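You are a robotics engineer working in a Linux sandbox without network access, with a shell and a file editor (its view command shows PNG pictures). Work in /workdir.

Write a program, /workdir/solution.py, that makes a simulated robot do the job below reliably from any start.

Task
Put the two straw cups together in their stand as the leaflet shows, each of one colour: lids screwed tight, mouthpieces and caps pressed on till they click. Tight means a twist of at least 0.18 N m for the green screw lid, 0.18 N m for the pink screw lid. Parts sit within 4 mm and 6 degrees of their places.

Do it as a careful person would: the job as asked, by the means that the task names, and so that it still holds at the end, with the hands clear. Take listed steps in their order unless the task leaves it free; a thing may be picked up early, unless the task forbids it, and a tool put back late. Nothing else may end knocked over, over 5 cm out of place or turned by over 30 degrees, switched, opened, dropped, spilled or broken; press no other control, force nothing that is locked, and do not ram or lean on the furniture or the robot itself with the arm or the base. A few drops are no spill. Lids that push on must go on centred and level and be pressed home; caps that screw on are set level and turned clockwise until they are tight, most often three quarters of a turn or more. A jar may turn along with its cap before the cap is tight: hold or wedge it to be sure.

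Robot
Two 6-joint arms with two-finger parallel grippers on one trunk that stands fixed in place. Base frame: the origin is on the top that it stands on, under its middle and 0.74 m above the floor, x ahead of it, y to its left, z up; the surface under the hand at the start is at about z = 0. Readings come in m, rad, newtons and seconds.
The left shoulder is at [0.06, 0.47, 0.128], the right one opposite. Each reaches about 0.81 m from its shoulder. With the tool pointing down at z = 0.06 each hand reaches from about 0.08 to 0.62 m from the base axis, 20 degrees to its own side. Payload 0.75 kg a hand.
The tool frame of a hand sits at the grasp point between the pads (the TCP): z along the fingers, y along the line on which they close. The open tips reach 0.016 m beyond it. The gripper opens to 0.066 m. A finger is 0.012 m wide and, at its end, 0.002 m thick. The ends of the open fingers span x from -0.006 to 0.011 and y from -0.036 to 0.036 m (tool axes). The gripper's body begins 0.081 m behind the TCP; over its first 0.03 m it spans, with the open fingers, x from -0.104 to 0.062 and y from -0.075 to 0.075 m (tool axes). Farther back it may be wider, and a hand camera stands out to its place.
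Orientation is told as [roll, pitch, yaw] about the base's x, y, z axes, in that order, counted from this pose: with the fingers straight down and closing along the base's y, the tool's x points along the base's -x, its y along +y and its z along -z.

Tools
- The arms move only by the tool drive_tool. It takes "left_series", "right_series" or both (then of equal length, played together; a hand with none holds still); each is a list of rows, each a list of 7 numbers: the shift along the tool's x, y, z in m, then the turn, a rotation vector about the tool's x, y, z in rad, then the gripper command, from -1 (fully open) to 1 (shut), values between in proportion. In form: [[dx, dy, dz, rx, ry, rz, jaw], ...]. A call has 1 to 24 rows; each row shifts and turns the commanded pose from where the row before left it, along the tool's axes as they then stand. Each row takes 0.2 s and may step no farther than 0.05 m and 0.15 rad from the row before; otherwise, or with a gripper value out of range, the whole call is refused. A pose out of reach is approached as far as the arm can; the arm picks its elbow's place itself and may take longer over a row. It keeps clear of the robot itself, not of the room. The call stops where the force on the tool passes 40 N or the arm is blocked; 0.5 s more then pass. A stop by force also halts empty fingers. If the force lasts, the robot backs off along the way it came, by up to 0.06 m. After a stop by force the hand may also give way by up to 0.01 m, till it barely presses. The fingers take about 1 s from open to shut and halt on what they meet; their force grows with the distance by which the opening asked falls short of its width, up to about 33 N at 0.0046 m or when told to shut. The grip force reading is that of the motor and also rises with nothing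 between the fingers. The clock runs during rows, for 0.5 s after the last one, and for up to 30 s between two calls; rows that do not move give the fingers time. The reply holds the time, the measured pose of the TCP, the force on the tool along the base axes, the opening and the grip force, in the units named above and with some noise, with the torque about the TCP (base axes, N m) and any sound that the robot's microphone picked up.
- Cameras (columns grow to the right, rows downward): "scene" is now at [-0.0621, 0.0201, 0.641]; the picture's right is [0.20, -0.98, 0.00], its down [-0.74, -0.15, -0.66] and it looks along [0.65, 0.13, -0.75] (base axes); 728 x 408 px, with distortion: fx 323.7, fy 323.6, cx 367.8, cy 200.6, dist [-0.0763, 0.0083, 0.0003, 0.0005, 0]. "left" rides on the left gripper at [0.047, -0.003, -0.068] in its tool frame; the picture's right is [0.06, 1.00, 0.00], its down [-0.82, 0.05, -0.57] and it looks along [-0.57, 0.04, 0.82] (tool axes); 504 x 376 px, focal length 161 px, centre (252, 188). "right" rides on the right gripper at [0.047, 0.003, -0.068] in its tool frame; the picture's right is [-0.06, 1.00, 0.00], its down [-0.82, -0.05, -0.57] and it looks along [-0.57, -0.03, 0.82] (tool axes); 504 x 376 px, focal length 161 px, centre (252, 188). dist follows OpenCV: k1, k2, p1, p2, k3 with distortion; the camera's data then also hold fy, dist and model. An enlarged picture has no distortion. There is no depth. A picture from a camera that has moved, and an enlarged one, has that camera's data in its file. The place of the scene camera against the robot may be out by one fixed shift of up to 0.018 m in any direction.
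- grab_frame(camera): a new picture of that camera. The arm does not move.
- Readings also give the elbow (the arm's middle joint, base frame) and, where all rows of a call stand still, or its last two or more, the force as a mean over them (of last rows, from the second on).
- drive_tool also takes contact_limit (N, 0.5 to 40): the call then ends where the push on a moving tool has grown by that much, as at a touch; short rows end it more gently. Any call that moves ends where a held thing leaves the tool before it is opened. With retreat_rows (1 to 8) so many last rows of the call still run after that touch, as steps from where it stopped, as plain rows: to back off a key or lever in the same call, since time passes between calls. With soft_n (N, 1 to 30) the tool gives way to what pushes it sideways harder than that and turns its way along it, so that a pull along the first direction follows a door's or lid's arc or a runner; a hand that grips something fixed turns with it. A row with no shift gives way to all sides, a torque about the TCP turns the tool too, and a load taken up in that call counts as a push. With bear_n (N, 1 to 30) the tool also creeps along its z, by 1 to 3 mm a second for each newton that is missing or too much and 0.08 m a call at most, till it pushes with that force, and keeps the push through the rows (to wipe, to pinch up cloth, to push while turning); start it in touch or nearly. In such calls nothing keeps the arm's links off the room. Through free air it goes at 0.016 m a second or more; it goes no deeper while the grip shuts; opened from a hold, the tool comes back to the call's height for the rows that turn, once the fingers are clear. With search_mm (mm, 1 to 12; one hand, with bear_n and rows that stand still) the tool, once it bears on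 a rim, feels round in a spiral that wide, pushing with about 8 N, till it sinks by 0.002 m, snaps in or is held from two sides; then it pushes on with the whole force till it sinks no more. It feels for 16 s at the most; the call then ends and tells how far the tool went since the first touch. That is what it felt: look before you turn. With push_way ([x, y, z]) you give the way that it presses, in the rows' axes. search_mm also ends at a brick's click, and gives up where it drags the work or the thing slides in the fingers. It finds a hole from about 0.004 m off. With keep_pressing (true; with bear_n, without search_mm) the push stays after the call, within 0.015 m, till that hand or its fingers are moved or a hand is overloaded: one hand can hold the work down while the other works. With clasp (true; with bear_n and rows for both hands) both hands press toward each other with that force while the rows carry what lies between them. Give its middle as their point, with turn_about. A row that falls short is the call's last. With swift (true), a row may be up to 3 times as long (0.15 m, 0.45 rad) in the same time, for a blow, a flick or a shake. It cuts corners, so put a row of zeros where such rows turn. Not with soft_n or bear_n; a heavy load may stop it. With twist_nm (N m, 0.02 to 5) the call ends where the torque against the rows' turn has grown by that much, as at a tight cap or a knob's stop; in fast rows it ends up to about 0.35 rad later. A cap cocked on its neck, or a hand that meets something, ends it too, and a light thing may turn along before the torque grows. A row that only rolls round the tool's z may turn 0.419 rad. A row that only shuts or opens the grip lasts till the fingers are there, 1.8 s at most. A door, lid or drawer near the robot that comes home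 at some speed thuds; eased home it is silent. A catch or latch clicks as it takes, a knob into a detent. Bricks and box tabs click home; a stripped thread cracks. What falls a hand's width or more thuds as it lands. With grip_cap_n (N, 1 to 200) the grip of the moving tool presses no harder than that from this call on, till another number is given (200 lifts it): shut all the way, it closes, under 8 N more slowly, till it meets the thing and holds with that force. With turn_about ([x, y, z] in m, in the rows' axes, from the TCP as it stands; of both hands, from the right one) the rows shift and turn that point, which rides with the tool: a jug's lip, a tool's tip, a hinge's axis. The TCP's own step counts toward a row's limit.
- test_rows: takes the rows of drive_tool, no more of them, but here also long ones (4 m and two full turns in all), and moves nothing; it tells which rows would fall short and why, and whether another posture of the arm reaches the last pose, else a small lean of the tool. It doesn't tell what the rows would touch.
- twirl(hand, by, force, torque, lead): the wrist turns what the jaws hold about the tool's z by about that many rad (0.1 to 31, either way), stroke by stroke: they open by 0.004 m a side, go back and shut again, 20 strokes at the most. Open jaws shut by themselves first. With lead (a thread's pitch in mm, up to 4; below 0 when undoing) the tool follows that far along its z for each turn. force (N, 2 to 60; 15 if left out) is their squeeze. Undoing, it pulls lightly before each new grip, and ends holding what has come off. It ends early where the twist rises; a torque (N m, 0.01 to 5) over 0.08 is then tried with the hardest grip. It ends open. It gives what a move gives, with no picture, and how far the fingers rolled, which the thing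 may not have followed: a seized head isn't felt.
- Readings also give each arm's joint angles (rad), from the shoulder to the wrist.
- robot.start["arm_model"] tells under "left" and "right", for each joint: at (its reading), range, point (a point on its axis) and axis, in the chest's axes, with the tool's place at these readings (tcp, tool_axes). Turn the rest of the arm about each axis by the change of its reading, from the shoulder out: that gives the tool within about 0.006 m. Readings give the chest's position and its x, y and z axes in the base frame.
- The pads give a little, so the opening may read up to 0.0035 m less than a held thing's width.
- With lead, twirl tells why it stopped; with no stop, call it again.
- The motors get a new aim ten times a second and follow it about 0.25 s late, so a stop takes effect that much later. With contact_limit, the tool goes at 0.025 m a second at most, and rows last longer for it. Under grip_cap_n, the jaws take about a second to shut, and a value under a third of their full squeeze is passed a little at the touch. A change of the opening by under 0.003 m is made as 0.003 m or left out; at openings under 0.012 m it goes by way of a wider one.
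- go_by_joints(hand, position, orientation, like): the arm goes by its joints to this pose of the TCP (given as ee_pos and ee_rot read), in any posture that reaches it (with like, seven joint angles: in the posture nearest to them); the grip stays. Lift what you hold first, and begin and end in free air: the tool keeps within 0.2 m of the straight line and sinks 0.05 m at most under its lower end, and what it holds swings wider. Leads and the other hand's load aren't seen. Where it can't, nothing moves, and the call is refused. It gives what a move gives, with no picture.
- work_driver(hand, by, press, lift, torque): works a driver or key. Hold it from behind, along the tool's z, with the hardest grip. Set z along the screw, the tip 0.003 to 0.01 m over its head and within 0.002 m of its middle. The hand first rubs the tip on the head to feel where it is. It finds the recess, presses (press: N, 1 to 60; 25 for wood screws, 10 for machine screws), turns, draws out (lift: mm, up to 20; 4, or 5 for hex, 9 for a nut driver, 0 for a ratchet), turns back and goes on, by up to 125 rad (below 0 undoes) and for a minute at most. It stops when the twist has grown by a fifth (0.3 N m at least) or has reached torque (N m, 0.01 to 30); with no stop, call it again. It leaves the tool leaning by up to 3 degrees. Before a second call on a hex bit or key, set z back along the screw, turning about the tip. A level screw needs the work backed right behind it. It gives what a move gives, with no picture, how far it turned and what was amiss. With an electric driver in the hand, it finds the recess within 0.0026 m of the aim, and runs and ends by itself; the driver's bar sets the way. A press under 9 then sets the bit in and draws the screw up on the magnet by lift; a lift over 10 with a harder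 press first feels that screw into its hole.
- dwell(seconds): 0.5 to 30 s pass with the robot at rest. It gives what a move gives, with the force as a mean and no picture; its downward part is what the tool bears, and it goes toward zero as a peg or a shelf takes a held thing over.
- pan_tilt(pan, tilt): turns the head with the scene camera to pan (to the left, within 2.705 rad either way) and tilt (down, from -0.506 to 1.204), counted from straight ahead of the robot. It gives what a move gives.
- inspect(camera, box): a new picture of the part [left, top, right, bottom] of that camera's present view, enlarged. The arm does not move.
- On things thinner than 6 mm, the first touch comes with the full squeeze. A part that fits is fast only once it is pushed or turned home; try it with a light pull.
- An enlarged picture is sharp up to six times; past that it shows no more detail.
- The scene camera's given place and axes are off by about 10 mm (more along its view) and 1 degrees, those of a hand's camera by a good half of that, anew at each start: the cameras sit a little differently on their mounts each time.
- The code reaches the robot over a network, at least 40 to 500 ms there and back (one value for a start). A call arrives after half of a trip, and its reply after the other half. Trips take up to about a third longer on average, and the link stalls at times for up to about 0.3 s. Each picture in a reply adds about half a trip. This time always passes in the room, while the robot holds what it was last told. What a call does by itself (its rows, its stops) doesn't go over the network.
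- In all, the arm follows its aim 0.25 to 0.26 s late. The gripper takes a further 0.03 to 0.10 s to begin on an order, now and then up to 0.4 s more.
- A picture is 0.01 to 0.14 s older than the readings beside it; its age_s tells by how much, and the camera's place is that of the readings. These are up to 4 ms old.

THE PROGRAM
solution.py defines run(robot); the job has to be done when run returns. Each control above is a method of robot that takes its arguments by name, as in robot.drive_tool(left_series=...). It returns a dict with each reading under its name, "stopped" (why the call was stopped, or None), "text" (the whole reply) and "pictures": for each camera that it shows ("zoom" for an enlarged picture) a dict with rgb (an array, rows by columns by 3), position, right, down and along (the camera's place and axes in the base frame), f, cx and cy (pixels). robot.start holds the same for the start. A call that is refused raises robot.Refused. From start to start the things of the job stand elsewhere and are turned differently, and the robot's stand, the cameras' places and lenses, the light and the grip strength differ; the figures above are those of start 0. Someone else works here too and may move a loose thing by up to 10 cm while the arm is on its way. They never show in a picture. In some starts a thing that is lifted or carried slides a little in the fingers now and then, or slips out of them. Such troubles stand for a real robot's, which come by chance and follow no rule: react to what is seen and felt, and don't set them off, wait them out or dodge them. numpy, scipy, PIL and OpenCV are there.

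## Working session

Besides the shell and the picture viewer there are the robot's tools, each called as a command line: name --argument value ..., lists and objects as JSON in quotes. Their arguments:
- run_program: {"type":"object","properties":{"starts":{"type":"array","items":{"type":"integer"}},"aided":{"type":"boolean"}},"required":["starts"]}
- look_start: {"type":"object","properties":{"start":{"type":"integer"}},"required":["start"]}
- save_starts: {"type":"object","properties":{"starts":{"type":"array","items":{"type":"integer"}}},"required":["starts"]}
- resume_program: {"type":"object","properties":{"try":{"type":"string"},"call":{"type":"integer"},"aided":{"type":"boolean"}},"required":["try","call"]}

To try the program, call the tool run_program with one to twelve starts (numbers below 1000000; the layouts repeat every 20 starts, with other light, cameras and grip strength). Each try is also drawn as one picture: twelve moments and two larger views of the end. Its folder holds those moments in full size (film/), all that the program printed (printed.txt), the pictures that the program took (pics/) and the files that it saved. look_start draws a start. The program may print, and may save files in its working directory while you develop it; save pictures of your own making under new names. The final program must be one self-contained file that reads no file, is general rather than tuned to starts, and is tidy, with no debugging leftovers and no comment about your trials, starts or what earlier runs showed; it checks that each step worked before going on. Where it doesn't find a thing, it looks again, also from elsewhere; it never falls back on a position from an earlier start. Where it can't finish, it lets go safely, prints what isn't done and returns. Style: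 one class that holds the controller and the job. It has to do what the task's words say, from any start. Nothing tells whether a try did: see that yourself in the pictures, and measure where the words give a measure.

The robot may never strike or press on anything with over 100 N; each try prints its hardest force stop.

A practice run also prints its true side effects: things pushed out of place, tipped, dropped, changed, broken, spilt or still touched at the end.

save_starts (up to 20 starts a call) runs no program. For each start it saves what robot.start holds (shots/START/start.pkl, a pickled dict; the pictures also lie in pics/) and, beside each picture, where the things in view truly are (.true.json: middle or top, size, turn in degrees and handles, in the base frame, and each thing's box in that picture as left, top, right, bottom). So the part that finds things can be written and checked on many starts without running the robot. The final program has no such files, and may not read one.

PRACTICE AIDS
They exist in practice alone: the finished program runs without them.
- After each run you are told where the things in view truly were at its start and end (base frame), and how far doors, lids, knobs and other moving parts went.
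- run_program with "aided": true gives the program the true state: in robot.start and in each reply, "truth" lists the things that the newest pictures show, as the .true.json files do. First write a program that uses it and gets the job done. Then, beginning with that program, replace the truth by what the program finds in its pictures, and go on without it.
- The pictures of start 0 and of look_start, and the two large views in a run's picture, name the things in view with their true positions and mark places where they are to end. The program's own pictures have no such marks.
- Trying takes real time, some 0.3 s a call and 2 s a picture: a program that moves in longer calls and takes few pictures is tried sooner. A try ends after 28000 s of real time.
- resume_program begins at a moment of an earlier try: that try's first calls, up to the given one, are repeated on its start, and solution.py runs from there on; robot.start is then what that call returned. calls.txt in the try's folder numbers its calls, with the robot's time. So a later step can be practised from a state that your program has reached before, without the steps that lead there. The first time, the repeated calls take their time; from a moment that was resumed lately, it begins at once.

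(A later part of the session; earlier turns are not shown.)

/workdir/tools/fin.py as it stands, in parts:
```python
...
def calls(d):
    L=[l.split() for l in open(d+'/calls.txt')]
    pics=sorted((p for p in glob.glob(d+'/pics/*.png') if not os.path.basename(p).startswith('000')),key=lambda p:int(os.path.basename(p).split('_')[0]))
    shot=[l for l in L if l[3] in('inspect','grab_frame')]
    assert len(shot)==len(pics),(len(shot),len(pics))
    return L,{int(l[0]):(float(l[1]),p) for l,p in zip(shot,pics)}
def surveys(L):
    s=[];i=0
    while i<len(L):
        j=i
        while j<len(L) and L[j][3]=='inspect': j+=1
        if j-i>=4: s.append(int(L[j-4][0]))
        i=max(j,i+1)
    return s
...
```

run_program --starts '[600,601,602,603,604,605,606,607,608,609]'

```text
start 600: the program ran to its end; ended at 1229 s after 964 calls; force stops 0; side effects: none; picture: runs/057_start600/film.png
truly, at the start (base frame, m): green cup middle [0.324, 0.402, 0.055], turned 107.0 degrees; green handle ring middle [0.45, 0.418, 0.016], turned -69.0 degrees; green valve straw middle [0.193, 0.188, 0.021], turned -86.0 degrees; pink cup middle [0.184, 0.047, 0.055], turned 169.0 degrees; pink handle ring middle [0.388, -0.235, 0.039], turned -90.0 degrees; pink valve straw middle [0.455, -0.158, 0.021], turned -55.0 degrees; green screw lid middle [0.101, 0.323, 0.014], turned -161.0 degrees; green mouthpiece middle [0.189, -0.052, 0.017], turned -89.0 degrees; green dust cap middle [0.265, 0.249, 0.031], turned 163.0 degrees; pink screw lid middle [0.225, -0.24, 0.023], turned -90.0 degrees; pink mouthpiece middle [0.285, -0.15, 0.017], turned -94.0 degrees; pink dust cap middle [0.205, -0.087, 0.031], turned 131.0 degrees; yellow t-shirt middle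 [0.286, 0.668, 0.032], its own corners (two of the hem, then the upper outer ends) [[0.29, 0.589, 0.001], [0.282, 0.661, 0.001], [0.384, 0.717, 0.001], [0.209, 0.613, 0.001]], the middle of its top edge [0.309, 0.752, 0.005], 21% lying open; white cup stand middle [0.31, 0.05, 0.024], turned -90.0 degrees; straw cup board middle [0.31, 0.05, 0.044], turned -90.0 degrees; straw cup leaflet middle [0.59, 0.072, 0.133], turned -93.0 degrees
truly, at the end (base frame, m): green cup middle [0.309, 0.119, 0.065], turned 70.0 degrees; green handle ring middle [0.309, 0.119, 0.074], turned 90.0 degrees; pink cup middle [0.31, -0.017, 0.065], turned 150.0 degrees; pink handle ring middle [0.311, -0.017, 0.074], turned -90.0 degrees; green screw lid middle [0.309, 0.119, 0.111], turned 53.0 degrees; green dust cap middle [0.309, 0.119, 0.145], turned 23.0 degrees; pink screw lid middle [0.31, -0.017, 0.111], turned 1.0 degrees; pink dust cap middle [0.31, -0.017, 0.145], turned -111.0 degrees; yellow t-shirt middle [0.286, 0.668, 0.032], its own corners (two of the hem, then the upper outer ends) [[0.29, 0.589, 0.001], [0.282, 0.661, 0.001], [0.384, 0.717, 0.001], [0.209, 0.613, 0.001]], the middle of its top edge [0.309, 0.752, 0.005], 21% lying open

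start 601: the program ran to its end; ended at 1173 s after 883 calls; force stops 0; side effects: none; picture: runs/057_start601/film.png
truly, at the start (base frame, m): green cup middle [0.116, 0.27, 0.046], turned 154.0 degrees; green handle ring middle [0.298, 0.379, 0.033], turned 167.0 degrees; green valve straw middle [0.273, 0.29, 0.027], turned -33.0 degrees; pink cup middle [0.211, 0.153, 0.055], turned -170.0 degrees; pink handle ring middle [0.388, -0.235, 0.039], turned -90.0 degrees; pink valve straw middle [0.488, -0.218, 0.057], turned 110.0 degrees; green screw lid middle [0.187, 0.035, 0.023], turned -75.0 degrees; green mouthpiece middle [0.211, 0.222, 0.017], turned -75.0 degrees; green dust cap middle [0.499, 0.395, 0.022], turned -19.0 degrees; pink screw lid middle [0.225, -0.24, 0.023], turned -90.0 degrees; pink mouthpiece middle [0.235, -0.07, 0.017], turned -59.0 degrees; pink dust cap middle [0.145, -0.091, 0.022], turned -18.0 degrees; white cup stand middle [0.31, 0.05, 0.024], turned -90.0 degrees; straw cup board middle [0.31, 0.05, 0.044], turned -90.0 degrees; straw cup leaflet middle [0.59, 0.079, 0.133], turned -89.0 degrees
truly, at the end (base frame, m): green cup middle [0.311, 0.118, 0.065], turned 173.0 degrees; green handle ring middle [0.311, 0.118, 0.074], turned 90.0 degrees; pink cup middle [0.309, -0.017, 0.065], turned -169.0 degrees; pink handle ring middle [0.309, -0.017, 0.074], turned -92.0 degrees; green screw lid middle [0.311, 0.118, 0.111], turned 124.0 degrees; green dust cap middle [0.311, 0.118, 0.145], turned -45.0 degrees; pink screw lid middle [0.309, -0.017, 0.111], turned -3.0 degrees; pink dust cap middle [0.309, -0.017, 0.145], turned -91.0 degrees; yellow t-shirt middle [0.286, 0.668, 0.032],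 its own corners (two of the hem, then the upper outer ends) [[0.29, 0.589, 0.001], [0.282, 0.661, 0.001], [0.384, 0.717, 0.001], [0.209, 0.613, 0.001]], the middle of its top edge [0.309, 0.752, 0.005], 21% lying open

start 602: the program ran to its end; ended at 1424 s after 906 calls; force stops 0; side effects: none; picture: runs/057_start602/film.png
truly, at the start (base frame, m): green cup middle [0.102, 0.156, 0.028], turned -104.0 degrees; green handle ring middle [0.445, 0.428, 0.016], turned 113.0 degrees; green valve straw middle [0.232, 0.294, 0.027], turned -158.0 degrees; pink cup middle [0.413, -0.018, 0.055], turned -99.0 degrees; pink handle ring middle [0.388, -0.235, 0.039], turned -90.0 degrees; pink valve straw middle [0.419, -0.101, 0.027], turned 40.0 degrees; green screw lid middle [0.053, 0.219, 0.014], turned -81.0 degrees; green mouthpiece middle [0.233, 0.032, 0.017], turned 14.0 degrees; green dust cap middle [0.183, 0.172, 0.031], turned -114.0 degrees; pink screw lid middle [0.225, -0.24, 0.023], turned -90.0 degrees; pink mouthpiece middle [0.272, 0.227, 0.017], turned -11.0 degrees; pink dust cap middle [0.132, -0.076, 0.022], turned 9.0 degrees; white cup stand middle [0.31, 0.05, 0.024], turned -90.0 degrees; straw cup board middle [0.31, 0.05, 0.044], turned -90.0 degrees; straw cup leaflet middle [0.592, 0.063, 0.133], turned -89.0 degrees
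truly, at the end (base frame, m): green cup middle [0.309, 0.118, 0.065], turned 70.0 degrees; green handle ring middle [0.308, 0.118, 0.074], turned -90.0 degrees; pink cup middle [0.309, -0.02, 0.065], turned -96.0 degrees; pink handle ring middle [0.309, -0.02, 0.074], turned -90.0 degrees; green screw lid middle [0.309, 0.118, 0.111], turned 136.0 degrees; green dust cap middle [0.309, 0.118, 0.145], turned 86.0 degrees; pink screw lid middle [0.309, -0.02, 0.111], turned -22.0 degrees; pink dust cap middle [0.309, -0.02, 0.145], turned -33.0 degrees; yellow t-shirt middle [0.285, 0.668, 0.032], its own corners (two of the hem, then the upper outer ends) [[0.29, 0.589, 0.001], [0.282, 0.661, 0.001], [0.384, 0.717, 0.001], [0.209, 0.613, 0.001]], the middle of its top edge [0.308, 0.752, 0.005], 21% lying open
Setback: the pink screw lid has slipped out.

start 603: the program ran to its end; ended at 1139 s after 899 calls; force stops 0; side effects: none; picture: runs/057_start603/film.png
truly, at the start (base frame, m): green cup middle [0.306, 0.327, 0.055], turned -19.0 degrees; green handle ring middle [0.405, 0.464, 0.022], turned 86.0 degrees; green valve straw middle [0.24, -0.028, 0.021], turned 110.0 degrees; pink cup middle [0.1, -0.014, 0.046], turned -154.0 degrees; pink handle ring middle [0.438, -0.185, 0.039], turned -90.0 degrees; pink valve straw middle [0.458, 0.025, 0.027], turned 118.0 degrees; green screw lid middle [0.24, 0.155, 0.023], turned -169.0 degrees; green mouthpiece middle [0.515, 0.128, 0.008], turned 5.0 degrees; green dust cap middle [0.468, 0.235, 0.031], turned 24.0 degrees; pink screw lid middle [0.275, -0.19, 0.023], turned -90.0 degrees; pink mouthpiece middle [0.196, 0.236, 0.008], turned 143.0 degrees; pink dust cap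 middle [0.344, -0.405, 0.022], turned -78.0 degrees; white cup stand middle [0.36, 0.1, 0.024], turned -90.0 degrees; straw cup board middle [0.36, 0.1, 0.044], turned -90.0 degrees; straw cup leaflet middle [0.635, 0.1, 0.133], turned -90.0 degrees
truly, at the end (base frame, m): green cup middle [0.36, 0.17, 0.065], turned -36.0 degrees; green handle ring middle [0.361, 0.17, 0.074], turned 90.0 degrees; pink cup middle [0.358, 0.034, 0.065], turned -116.0 degrees; pink handle ring middle [0.358, 0.034, 0.074], turned -91.0 degrees; green screw lid middle [0.36, 0.17, 0.111], turned 14.0 degrees; green dust cap middle [0.36, 0.17, 0.145], turned 73.0 degrees; pink screw lid middle [0.358, 0.034, 0.111], turned 148.0 degrees; pink dust cap middle [0.358, 0.034, 0.145], turned -80.0 degrees; yellow t-shirt middle [0.336, 0.718, 0.032], its own corners (two of the hem, then the upper outer ends) [[0.34, 0.639, 0.001], [0.332, 0.711, 0.001], [0.434, 0.767, 0.001], [0.259, 0.663, 0.001]], the middle of its top edge [0.359, 0.802, 0.005], 21% lying open

start 604: the program ran to its end; ended at 1151 s after 927 calls; force stops 0; side effects: none; picture: runs/057_start604/film.png
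truly, at the start (base frame, m): green cup middle [0.127, 0.084, 0.046], turned 166.0 degrees; green handle ring middle [0.394, 0.352, 0.028], turned -120.0 degrees; green valve straw middle [0.475, 0.228, 0.024], turned -75.0 degrees; pink cup middle [0.463, -0.036, 0.055], turned 121.0 degrees; pink handle ring middle [0.438, -0.285, 0.039], turned -90.0 degrees; pink valve straw middle [0.162, -0.205, 0.057], turned 94.0 degrees; green screw lid middle [0.275, 0.29, 0.023], turned -90.0 degrees; green mouthpiece middle [0.476, -0.125, 0.017], turned -65.0 degrees; green dust cap middle [0.526, 0.323, 0.025], turned -36.0 degrees; pink screw lid middle [0.275, -0.29, 0.023], turned -90.0 degrees; pink mouthpiece middle [0.26, 0.028, 0.017], turned -2.0 degrees; pink dust cap middle [0.224, -0.025, 0.031], turned -68.0 degrees; white cup stand middle [0.36, 0.0, 0.024], turned -90.0 degrees; straw cup board middle [0.36, 0.0, 0.044], turned -90.0 degrees; straw cup leaflet middle [0.637, 0.003, 0.133], turned -90.0 degrees
truly, at the end (base frame, m): green cup middle [0.359, 0.069, 0.065], turned -166.0 degrees; green handle ring middle [0.358, 0.069, 0.074], turned -90.0 degrees; pink cup middle [0.358, -0.068, 0.065], turned 127.0 degrees; pink handle ring middle [0.357, -0.068, 0.074], turned -90.0 degrees; green screw lid middle [0.359, 0.069, 0.111], turned 70.0 degrees; green dust cap middle [0.359, 0.069, 0.145], turned 75.0 degrees; pink screw lid middle [0.358, -0.068, 0.111], turned 97.0 degrees; pink dust cap middle [0.358, -0.068, 0.145], turned -70.0 degrees; yellow t-shirt middle [0.335, 0.618, 0.032], its own corners (two of the hem, then the upper outer ends) [[0.34, 0.539, 0.001], [0.332, 0.611, 0.001], [0.434, 0.667, 0.001], [0.259, 0.563, 0.001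]], the middle of its top edge [0.358, 0.702, 0.005], 21% lying open

start 605: the program ran to its end; ended at 1113 s after 892 calls; force stops 0; side effects: none; picture: runs/057_start605/film.png
truly, at the start (base frame, m): green cup middle [0.256, 0.002, 0.055], turned 38.0 degrees; green handle ring middle [0.459, 0.324, 0.028], turned 4.0 degrees; green valve straw middle [0.195, 0.217, 0.057], turned 178.0 degrees; pink cup middle [0.479, 0.003, 0.055], turned -170.0 degrees; pink handle ring middle [0.438, -0.185, 0.039], turned -90.0 degrees; pink valve straw middle [0.215, 0.114, 0.057], turned -175.0 degrees; green screw lid middle [0.09, 0.262, 0.014], turned 139.0 degrees; green mouthpiece middle [0.461, 0.164, 0.017], turned 122.0 degrees; green dust cap middle [0.302, 0.329, 0.031], turned 26.0 degrees; pink screw lid middle [0.275, -0.19, 0.023], turned -90.0 degrees; pink mouthpiece middle [0.179, -0.064, 0.008], turned -88.0 degrees; pink dust cap middle [0.325, -0.118, 0.031], turned -76.0 degrees; white cup stand middle [0.36, 0.1, 0.024], turned -90.0 degrees; straw cup board middle [0.36, 0.1, 0.044], turned -90.0 degrees; straw cup leaflet middle [0.637, 0.11, 0.133], turned -92.0 degrees
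truly, at the end (base frame, m): green cup middle [0.36, 0.168, 0.065], turned 54.0 degrees; green handle ring middle [0.36, 0.168, 0.074], turned -90.0 degrees; pink cup middle [0.359, 0.033, 0.065], turned -166.0 degrees; pink handle ring middle [0.359, 0.033, 0.074], turned -91.0 degrees; green screw lid middle [0.36, 0.168, 0.111], turned -15.0 degrees; green dust cap middle [0.36, 0.168, 0.145], turned 67.0 degrees; pink screw lid middle [0.359, 0.033, 0.111], turned 93.0 degrees; pink dust cap middle [0.359, 0.033, 0.145], turned -128.0 degrees; yellow t-shirt middle [0.335, 0.718, 0.032], its own corners (two of the hem, then the upper outer ends) [[0.34, 0.639, 0.001], [0.332, 0.711, 0.001], [0.434, 0.767, 0.001], [0.258, 0.663, 0.001]], the middle of its top edge [0.358, 0.802, 0.005], 21% lying open

start 606: the program ran to its end; ended at 1292 s after 925 calls; force stops 0; side effects: none; picture: runs/057_start606/film.png
truly, at the start (base frame, m): green cup middle [0.259, 0.003, 0.055], turned -22.0 degrees; green handle ring middle [0.451, 0.439, 0.019], turned -171.0 degrees; green valve straw middle [0.265, 0.376, 0.027], turned 8.0 degrees; pink cup middle [0.25, -0.095, 0.055], turned -135.0 degrees; pink handle ring middle [0.438, -0.185, 0.039], turned -90.0 degrees; pink valve straw middle [0.498, 0.006, 0.021], turned 24.0 degrees; green screw lid middle [0.1, 0.269, 0.014], turned 164.0 degrees; green mouthpiece middle [0.484, 0.234, 0.017], turned 40.0 degrees; green dust cap middle [0.366, 0.27, 0.031], turned 113.0 degrees; pink screw lid middle [0.275, -0.19, 0.023], turned -90.0 degrees; pink mouthpiece middle [0.458, 0.05, 0.017], turned -40.0 degrees; pink dust cap middle [0.423, -0.337, 0.022], turned 143.0 degrees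; white cup stand middle [0.36, 0.1, 0.024], turned -90.0 degrees; straw cup board middle [0.36, 0.1, 0.044], turned -90.0 degrees; straw cup leaflet middle [0.635, 0.1, 0.133], turned -90.0 degrees
truly, at the end (base frame, m): green cup middle [0.357, 0.169, 0.065], turned 5.0 degrees; green handle ring middle [0.357, 0.169, 0.074], turned 89.0 degrees; pink cup middle [0.357, 0.034, 0.065], turned -135.0 degrees; pink handle ring middle [0.357, 0.035, 0.074], turned -90.0 degrees; green screw lid middle [0.357, 0.169, 0.111], turned 11.0 degrees; green dust cap middle [0.357, 0.169, 0.145], turned 74.0 degrees; pink screw lid middle [0.357, 0.034, 0.111], turned 88.0 degrees; pink dust cap middle [0.357, 0.034, 0.145], turned 146.0 degrees; yellow t-shirt middle [0.335, 0.718, 0.032], its own corners (two of the hem, then the upper outer ends) [[0.34, 0.639, 0.001], [0.332, 0.711, 0.001], [0.434, 0.767, 0.001], [0.258, 0.663, 0.001]], the middle of its top edge [0.358, 0.802, 0.005], 21% lying open

start 607: the program ran to its end; ended at 1029 s after 891 calls; force stops 0; side effects: none; picture: runs/057_start607/film.png
truly, at the start (base frame, m): green cup middle [0.461, 0.121, 0.055], turned -112.0 degrees; green handle ring middle [0.403, 0.243, 0.033], turned -16.0 degrees; green valve straw middle [0.186, 0.091, 0.057], turned 85.0 degrees; pink cup middle [0.227, -0.291, 0.055], turned -124.0 degrees; pink handle ring middle [0.438, -0.385, 0.039], turned -90.0 degrees; pink valve straw middle [0.464, -0.207, 0.025], turned -107.0 degrees; green screw lid middle [0.28, 0.113, 0.023], turned -124.0 degrees; green mouthpiece middle [0.452, -0.144, 0.017], turned 95.0 degrees; green dust cap middle [0.246, 0.007, 0.031], turned 167.0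 degrees; pink screw lid middle [0.275, -0.39, 0.023], turned -90.0 degrees; pink mouthpiece middle [0.53, -0.273, 0.008], turned -150.0 degrees; pink dust cap middle [0.477, -0.066, 0.031], turned 132.0 degrees; white cup stand middle [0.36, -0.1, 0.024], turned -90.0 degrees; straw cup board middle [0.36, -0.1, 0.044], turned -90.0 degrees; straw cup leaflet middle [0.642, -0.082, 0.133], turned -91.0 degrees
truly, at the end (base frame, m): green cup middle [0.359, -0.033, 0.065], turned -106.0 degrees; green handle ring middle [0.36, -0.033, 0.074], turned -91.0 degrees; pink cup middle [0.359, -0.167, 0.065], turned -126.0 degrees; pink handle ring middle [0.359, -0.167, 0.074], turned -89.0 degrees; green screw lid middle [0.359, -0.033, 0.111], turned 63.0 degrees; green dust cap middle [0.359, -0.033, 0.145], turned 40.0 degrees; pink screw lid middle [0.359, -0.167, 0.111], turned 111.0 degrees; pink mouthpiece middle [0.359, -0.167, 0.147], turned -63.0 degrees; pink dust cap middle [0.359, -0.167, 0.145], turned -6.0 degrees; yellow t-shirt middle [0.336, 0.518, 0.032], its own corners (two of the hem, then the upper outer ends) [[0.34, 0.439, 0.001], [0.332, 0.511, 0.001], [0.434, 0.567, 0.001], [0.259, 0.463, 0.001]], the middle of its top edge [0.359, 0.602, 0.005], 21% lying open
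Setback: the green mouthpiece is gone.
Setback: the green mouthpiece isn't where it should be.
Setback: the green mouthpiece isn't where it should be.

start 608: the program ran to its end; ended at 1485 s after 1074 calls; force stops 0; side effects: none; picture: runs/057_start608/film.png
truly, at the start (base frame, m): green cup middle [0.105, 0.144, 0.046], turned -148.0 degrees; green handle ring middle [0.446, 0.407, 0.024], turned -65.0 degrees; green valve straw middle [0.363, 0.434, 0.021], turned 6.0 degrees; pink cup middle [0.079, -0.113, 0.028], turned 87.0 degrees; pink handle ring middle [0.388, -0.235, 0.039], turned -90.0 degrees; pink valve straw middle [0.485, -0.253, 0.057], turned -62.0 degrees; green screw lid middle [0.287, 0.243, 0.023], turned 23.0 degrees; green mouthpiece middle [0.313, -0.128, 0.017], turned 143.0 degrees; green dust cap middle [0.427, 0.051, 0.031], turned 156.0 degrees; pink screw lid middle [0.225, -0.24, 0.023], turned -90.0 degrees; pink mouthpiece middle [0.205, -0.18, 0.017], turned 73.0 degrees; pink dust cap middle [0.404, -0.06, 0.031], turned 119.0 degrees; white cup stand middle [0.31, 0.05, 0.024], turned -90.0 degrees; straw cup board middle [0.31, 0.05, 0.044], turned -90.0 degrees; straw cup leaflet middle [0.59, 0.061, 0.133], turned -91.0 degrees
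truly, at the end (base frame, m): green cup middle [0.309, 0.119, 0.065], turned -120.0 degrees; green handle ring middle [0.311, 0.119, 0.074], turned -90.0 degrees; pink cup middle [0.308, -0.018, 0.065], turned -23.0 degrees; pink handle ring middle [0.309, -0.018, 0.074], turned -90.0 degrees; green screw lid middle [0.309, 0.119, 0.111], turned -170.0 degrees; green dust cap middle [0.309, 0.119, 0.145], turned 18.0 degrees; pink screw lid middle [0.308, -0.018, 0.111], turned -2.0 degrees; pink dust cap middle [0.308, -0.018, 0.145], turned 173.0 degrees; yellow t-shirt middle [0.285, 0.668, 0.032], its own corners (two of the hem, then the upper outer ends) [[0.29, 0.589, 0.001], [0.282, 0.661, 0.001], [0.384, 0.717, 0.001], [0.209, 0.613, 0.001]], the middle of its top edge [0.309, 0.752, 0.005], 21% lying open
Setback: the pink mouthpiece isn't where it should be.
Setback: the pink mouthpiece isn't where it should be.

start 609: the program ran to its end; ended at 1049 s after 885 calls; force stops 0; side effects: none; picture: runs/057_start609/film.png
truly, at the start (base frame, m): green cup middle [0.267, 0.104, 0.055], turned 98.0 degrees; green handle ring middle [0.546, 0.335, 0.018], turned -38.0 degrees; green valve straw middle [0.465, -0.099, 0.027], turned 139.0 degrees; pink cup middle [0.143, -0.047, 0.028], turned -93.0 degrees; pink handle ring middle [0.438, -0.285, 0.039], turned -90.0 degrees; pink valve straw middle [0.338, -0.177, 0.027], turned -159.0 degrees; green screw lid middle [0.25, 0.248, 0.023], turned -68.0 degrees; green mouthpiece middle [0.201, -0.197, 0.008], turned 136.0 degrees; green dust cap middle [0.348, 0.183, 0.031], turned -108.0 degrees; pink screw lid middle [0.275, -0.29, 0.023], turned -90.0 degrees; pink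 mouthpiece middle [0.525, -0.18, 0.008], turned -147.0 degrees; pink dust cap middle [0.263, -0.388, 0.022], turned -179.0 degrees; white cup stand middle [0.36, 0.0, 0.024], turned -90.0 degrees; straw cup board middle [0.36, 0.0, 0.044], turned -90.0 degrees; straw cup leaflet middle [0.635, 0.0, 0.133], turned -90.0 degrees
truly, at the end (base frame, m): green cup middle [0.358, 0.069, 0.065], turned 102.0 degrees; green handle ring middle [0.359, 0.07, 0.074], turned -91.0 degrees; pink cup middle [0.358, -0.067, 0.065], turned 175.0 degrees; pink handle ring middle [0.359, -0.067, 0.074], turned -90.0 degrees; green screw lid middle [0.358, 0.069, 0.111], turned 95.0 degrees; green dust cap middle [0.358, 0.069, 0.145], turned 89.0 degrees; pink screw lid middle [0.358, -0.067, 0.111], turned 97.0 degrees; pink dust cap middle [0.358, -0.067, 0.145], turned -76.0 degrees; yellow t-shirt middle [0.336, 0.618, 0.032], its own corners (two of the hem, then the upper outer ends) [[0.34, 0.539, 0.001], [0.332, 0.611, 0.001], [0.434, 0.667, 0.001], [0.259, 0.563, 0.001]], the middle of its top edge [0.359, 0.702, 0.005], 21% lying open
```

```bash
cd /workdir; ls; cmp solution.py final_v3.py && echo same; cat tools/fin.py; ls -d runs/* 2>/dev/null | tail -12; ls | head -50
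```

```text
build.py
exp
final_v1.py
final_v2.py
final_v3.py
pics
runs
shots
solution.py
src
src_030
src_041
src_043
src_049
src_053
src_056
start0
tools
same
"""fin.py: helpers for final (log-less) runs.
 fin.py surveys GLOB | fin.py span RUN A B OUT | fin.py precap GLOB OUT"""
import sys,glob,json,os,numpy as np,cv2
def calls(d):
    L=[l.split() for l in open(d+'/calls.txt')]
    pics=sorted((p for p in glob.glob(d+'/pics/*.png') if not os.path.basename(p).startswith('000')),key=lambda p:int(os.path.basename(p).split('_')[0]))
    shot=[l for l in L if l[3] in('inspect','grab_frame')]
    assert len(shot)==len(pics),(len(shot),len(pics))
    return L,{int(l[0]):(float(l[1]),p) for l,p in zip(shot,pics)}
def surveys(L):
    s=[];i=0
    while i<len(L):
        j=i
        while j<len(L) and L[j][3]=='inspect': j+=1
        if j-i>=4: s.append(int(L[j-4][0]))
        i=max(j,i+1)
    return s
def tile(ims,cols,out):
    while len(ims)%cols: ims.append(0*ims[0])
    cv2.imwrite(out,np.vstack([np.hstack(ims[i:i+cols]) for i in range(0,len(ims),cols)]))
def lab(p,t,size=(380,250)):
    im=cv2.resize(cv2.imread(p) if isinstance(p,str) else p,size,interpolation=cv2.INTER_AREA)
    cv2.putText(im,t,(3,15),0,0.5,(0,255,255),1); return im
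if __name__=='__main__':
    m=sys.argv[1]
    if m=='surveys':
        for d in sorted(glob.glob('/workdir/runs/'+sys.argv[2])):
            L,P=calls(d); s=surveys(L); print(os.path.basename(d),len(s),[(a,b) for a,b in zip(s,s[1:]) if b-a<36],np.diff(s))
    if m=='span':
        ims=[]
        for spec in sys.argv[3:]:
            run,a,b=spec.split(':'); L,P=calls('/workdir/runs/'+run)
            ims+=[lab(p,f'{run[-3:]} #{n} {t:.0f}s') for n,(t,p) in P.items() if int(a)<=n<=int(b)]
        tile(ims,4,sys.argv[2])
runs/056_start518
runs/056_start519
runs/057_start600
runs/057_start601
runs/057_start602
runs/057_start603
runs/057_start604
runs/057_start605
runs/057_start606
runs/057_start607
runs/057_start608
runs/057_start609
build.py
exp
final_v1.py
final_v2.py
final_v3.py
pics
runs
shots
solution.py
src
src_030
src_041
src_043
src_049
src_053
src_056
start0
tools
```

```bash
cd /workdir; cd tools; python3 fin.py surveys '057_*'; for s in 607 608 602; do echo == $s; cat ../runs/057_start$s/printed.txt | cut -c1-200; done; ls ../runs/057_start607; head -5 ../runs/057_start607/calls.txt
```

```text
057_start600 16 [(503, 522), (621, 653)] [ 47  63  64  56  58  41  45 124  19  99  32  80  86  65  77]
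057_start601 14 [] [ 47  54  60  50  50  42  41 122 116  76  79  63  75]
057_start602 15 [(473, 489)] [ 46  61  60  52  51  40  41 117  16 113  84  80  67  70]
057_start603 14 [] [ 49  51  65  55  49  40  49 118 126  75  73  74  67]
057_start604 15 [(824, 847)] [ 46  61  66  52  52  42  39 111 127  85  72  66  23  77]
057_start605 14 [] [ 49  54  67  50  52  41  39 117 114  85  74  68  74]
057_start606 15 [(673, 699)] [ 47  54  53  50  51  40  53 112 121  87  26  76  72  75]
057_start607 17 [(576, 588), (588, 608), (608, 613)] [ 46  55  51  50  48  44  43 122 112  12  20   5  64  72  67  72]
057_start608 17 [] [ 45  51  57  50  50  45  45 119 118  85  55  38  51  82  74 101]
057_start609 14 [] [ 46  50  51  51  51  45  41 116 119  75  72  73  87]
== 607
Setback: the green mouthpiece is gone.
Setback: the green mouthpiece isn't where it should be.
Setback: the green mouthpiece isn't where it should be.
== 608
Setback: the pink mouthpiece isn't where it should be.
Setback: the pink mouthpiece isn't where it should be.
== 602
Setback: the pink screw lid has slipped out.
calls.txt
film
film.png
pics
printed.txt
solution.py
1 4.2 s drive_tool
2 6.6 s drive_tool
3 7.9 s pan_tilt
4 9.5 s dwell
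5 9.6 s inspect
```

```bash
cd /workdir/tools; python3 - <<'E'
from fin import *
for r in ['057_start607','057_start608']:
    L,P=calls('/workdir/runs/'+r); print(r,surveys(L),len(L))
E
python3 fin.py span /tmp/a.jpg 057_start607:576:680; python3 -c "
import cv2;print(cv2.imread('/tmp/a.jpg').shape)"
```

```text
057_start607 [5, 51, 106, 157, 207, 255, 299, 342, 464, 576, 588, 608, 613, 677, 749, 816, 888] 891
057_start608 [5, 50, 101, 158, 208, 258, 303, 348, 467, 585, 670, 725, 763, 814, 896, 970, 1071] 1074
(2750, 1520, 3)
```

View /workdir/runs/057_start607/film.png

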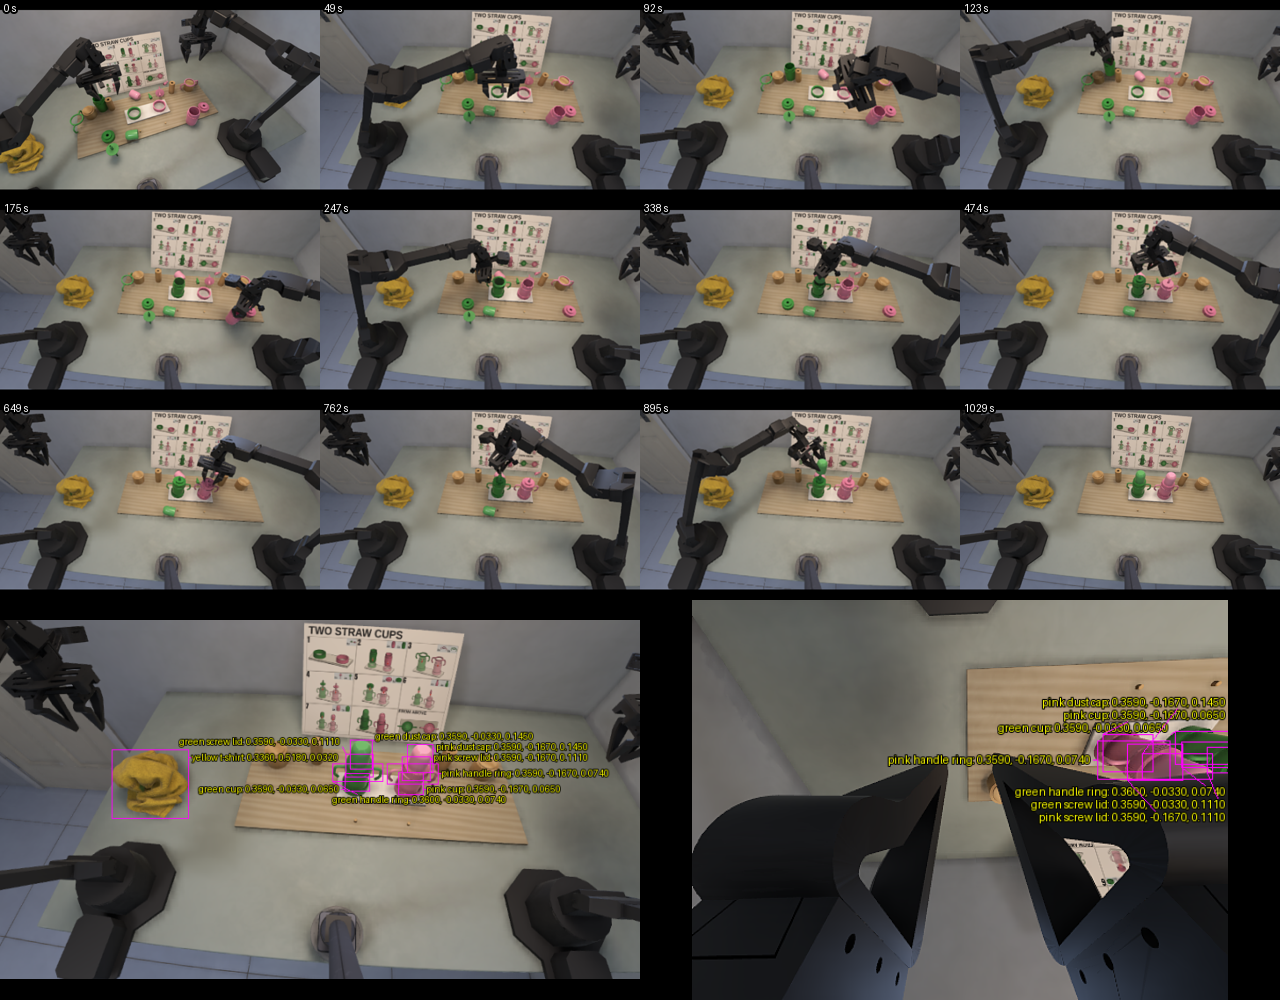

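```bash
cd /workdir/tools; python3 fin.py span /tmp/a.jpg 057_start607:576:625; sed -n 572,630p ../runs/057_start607/calls.txt | awk '{printf "%s:%s ",$1,$4}'
```

```text
572:drive_tool 573:inspect 574:inspect 575:drive_tool 576:inspect 577:inspect 578:inspect 579:inspect 580:drive_tool 581:inspect 582:grab_frame 583:drive_tool 584:drive_tool 585:inspect 586:grab_frame 587:drive_tool 588:inspect 589:inspect 590:inspect 591:inspect 592:drive_tool 593:inspect 594:grab_frame 595:drive_tool 596:drive_tool 597:drive_tool 598:drive_tool 599:drive_tool 600:drive_tool 601:drive_tool 602:drive_tool 603:drive_tool 604:inspect 605:inspect 606:drive_tool 607:drive_tool 608:inspect 609:inspect 610:inspect 611:inspect 612:drive_tool 613:inspect 614:inspect 615:inspect 616:inspect 617:drive_tool 618:inspect 619:inspect 620:drive_tool 621:inspect 622:inspect 623:drive_tool 624:drive_tool 625:drive_tool 626:drive_tool 627:drive_tool 628:drive_tool 629:inspect 630:inspect 
```

View /tmp/a.jpg

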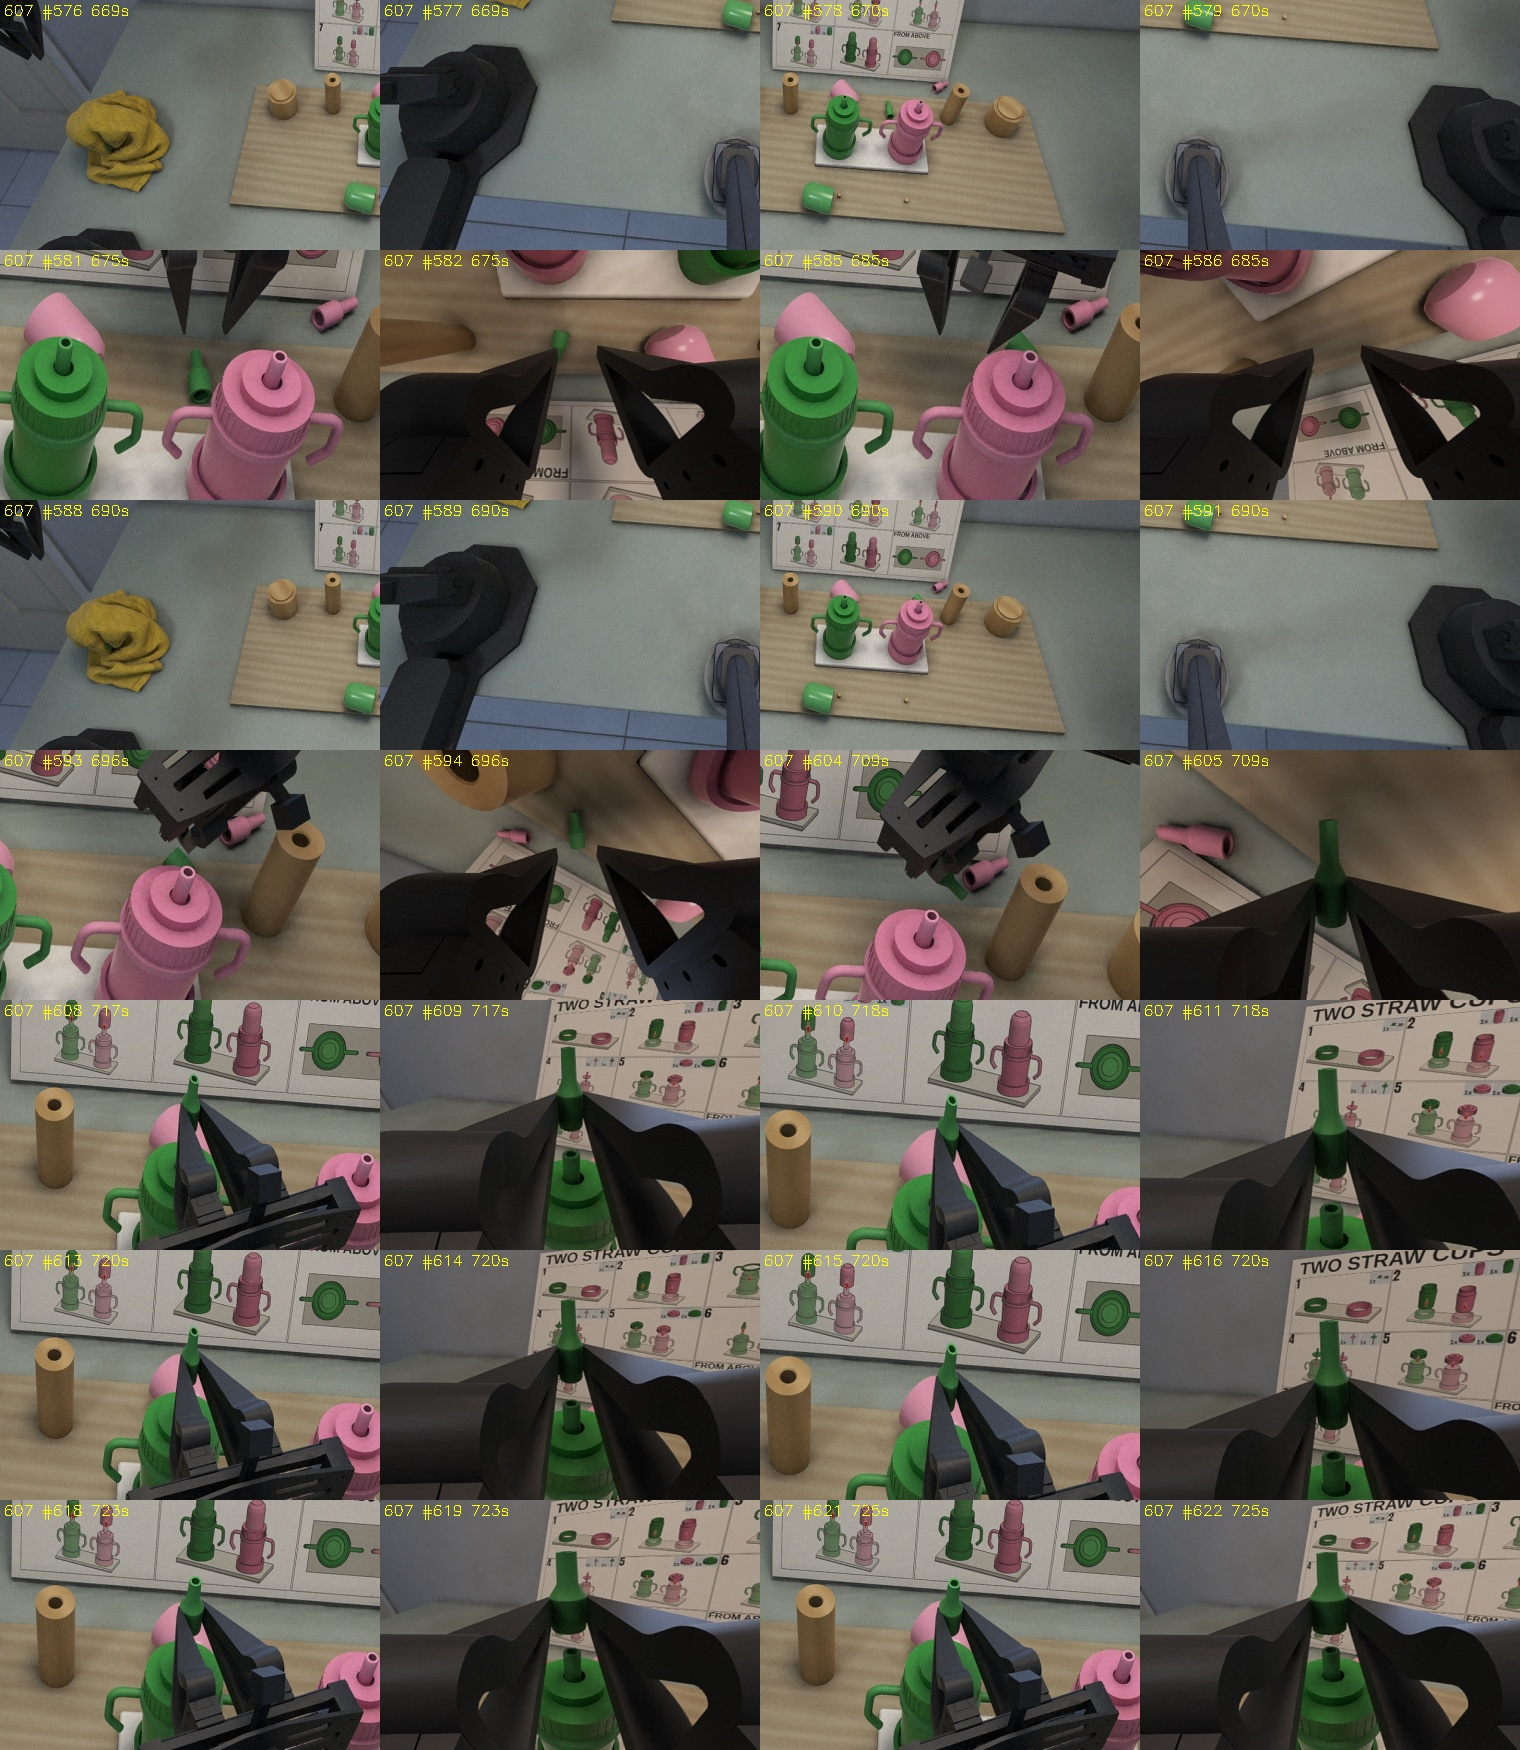

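```bash
cd /workdir/tools; python3 fin.py span /tmp/a.jpg 057_start607:626:680; sed -n 626,680p ../runs/057_start607/calls.txt | awk '{printf "%s:%s ",$1,substr($4,1,2)}'; python3 -c "
import cv2;i=cv2.imread('/tmp/a.jpg');print(i.shape);cv2.imwrite('/tmp/a.jpg',cv2.resize(i,None,fx=.8,fy=.8,interpolation=cv2.INTER_AREA))"
```

```text
626:dr 627:dr 628:dr 629:in 630:in 631:dr 632:dr 633:dr 634:dr 635:dr 636:in 637:in 638:dr 639:dr 640:dr 641:dr 642:dr 643:dr 644:dr 645:dr 646:dr 647:dr 648:dr 649:dr 650:dr 651:in 652:in 653:dr 654:dr 655:in 656:in 657:dr 658:in 659:in 660:dr 661:dr 662:dr 663:dr 664:dr 665:dr 666:dr 667:dr 668:dr 669:dr 670:dr 671:dr 672:dr 673:dr 674:dr 675:dr 676:dr 677:in 678:in 679:in 680:in (1000, 1520, 3)
```

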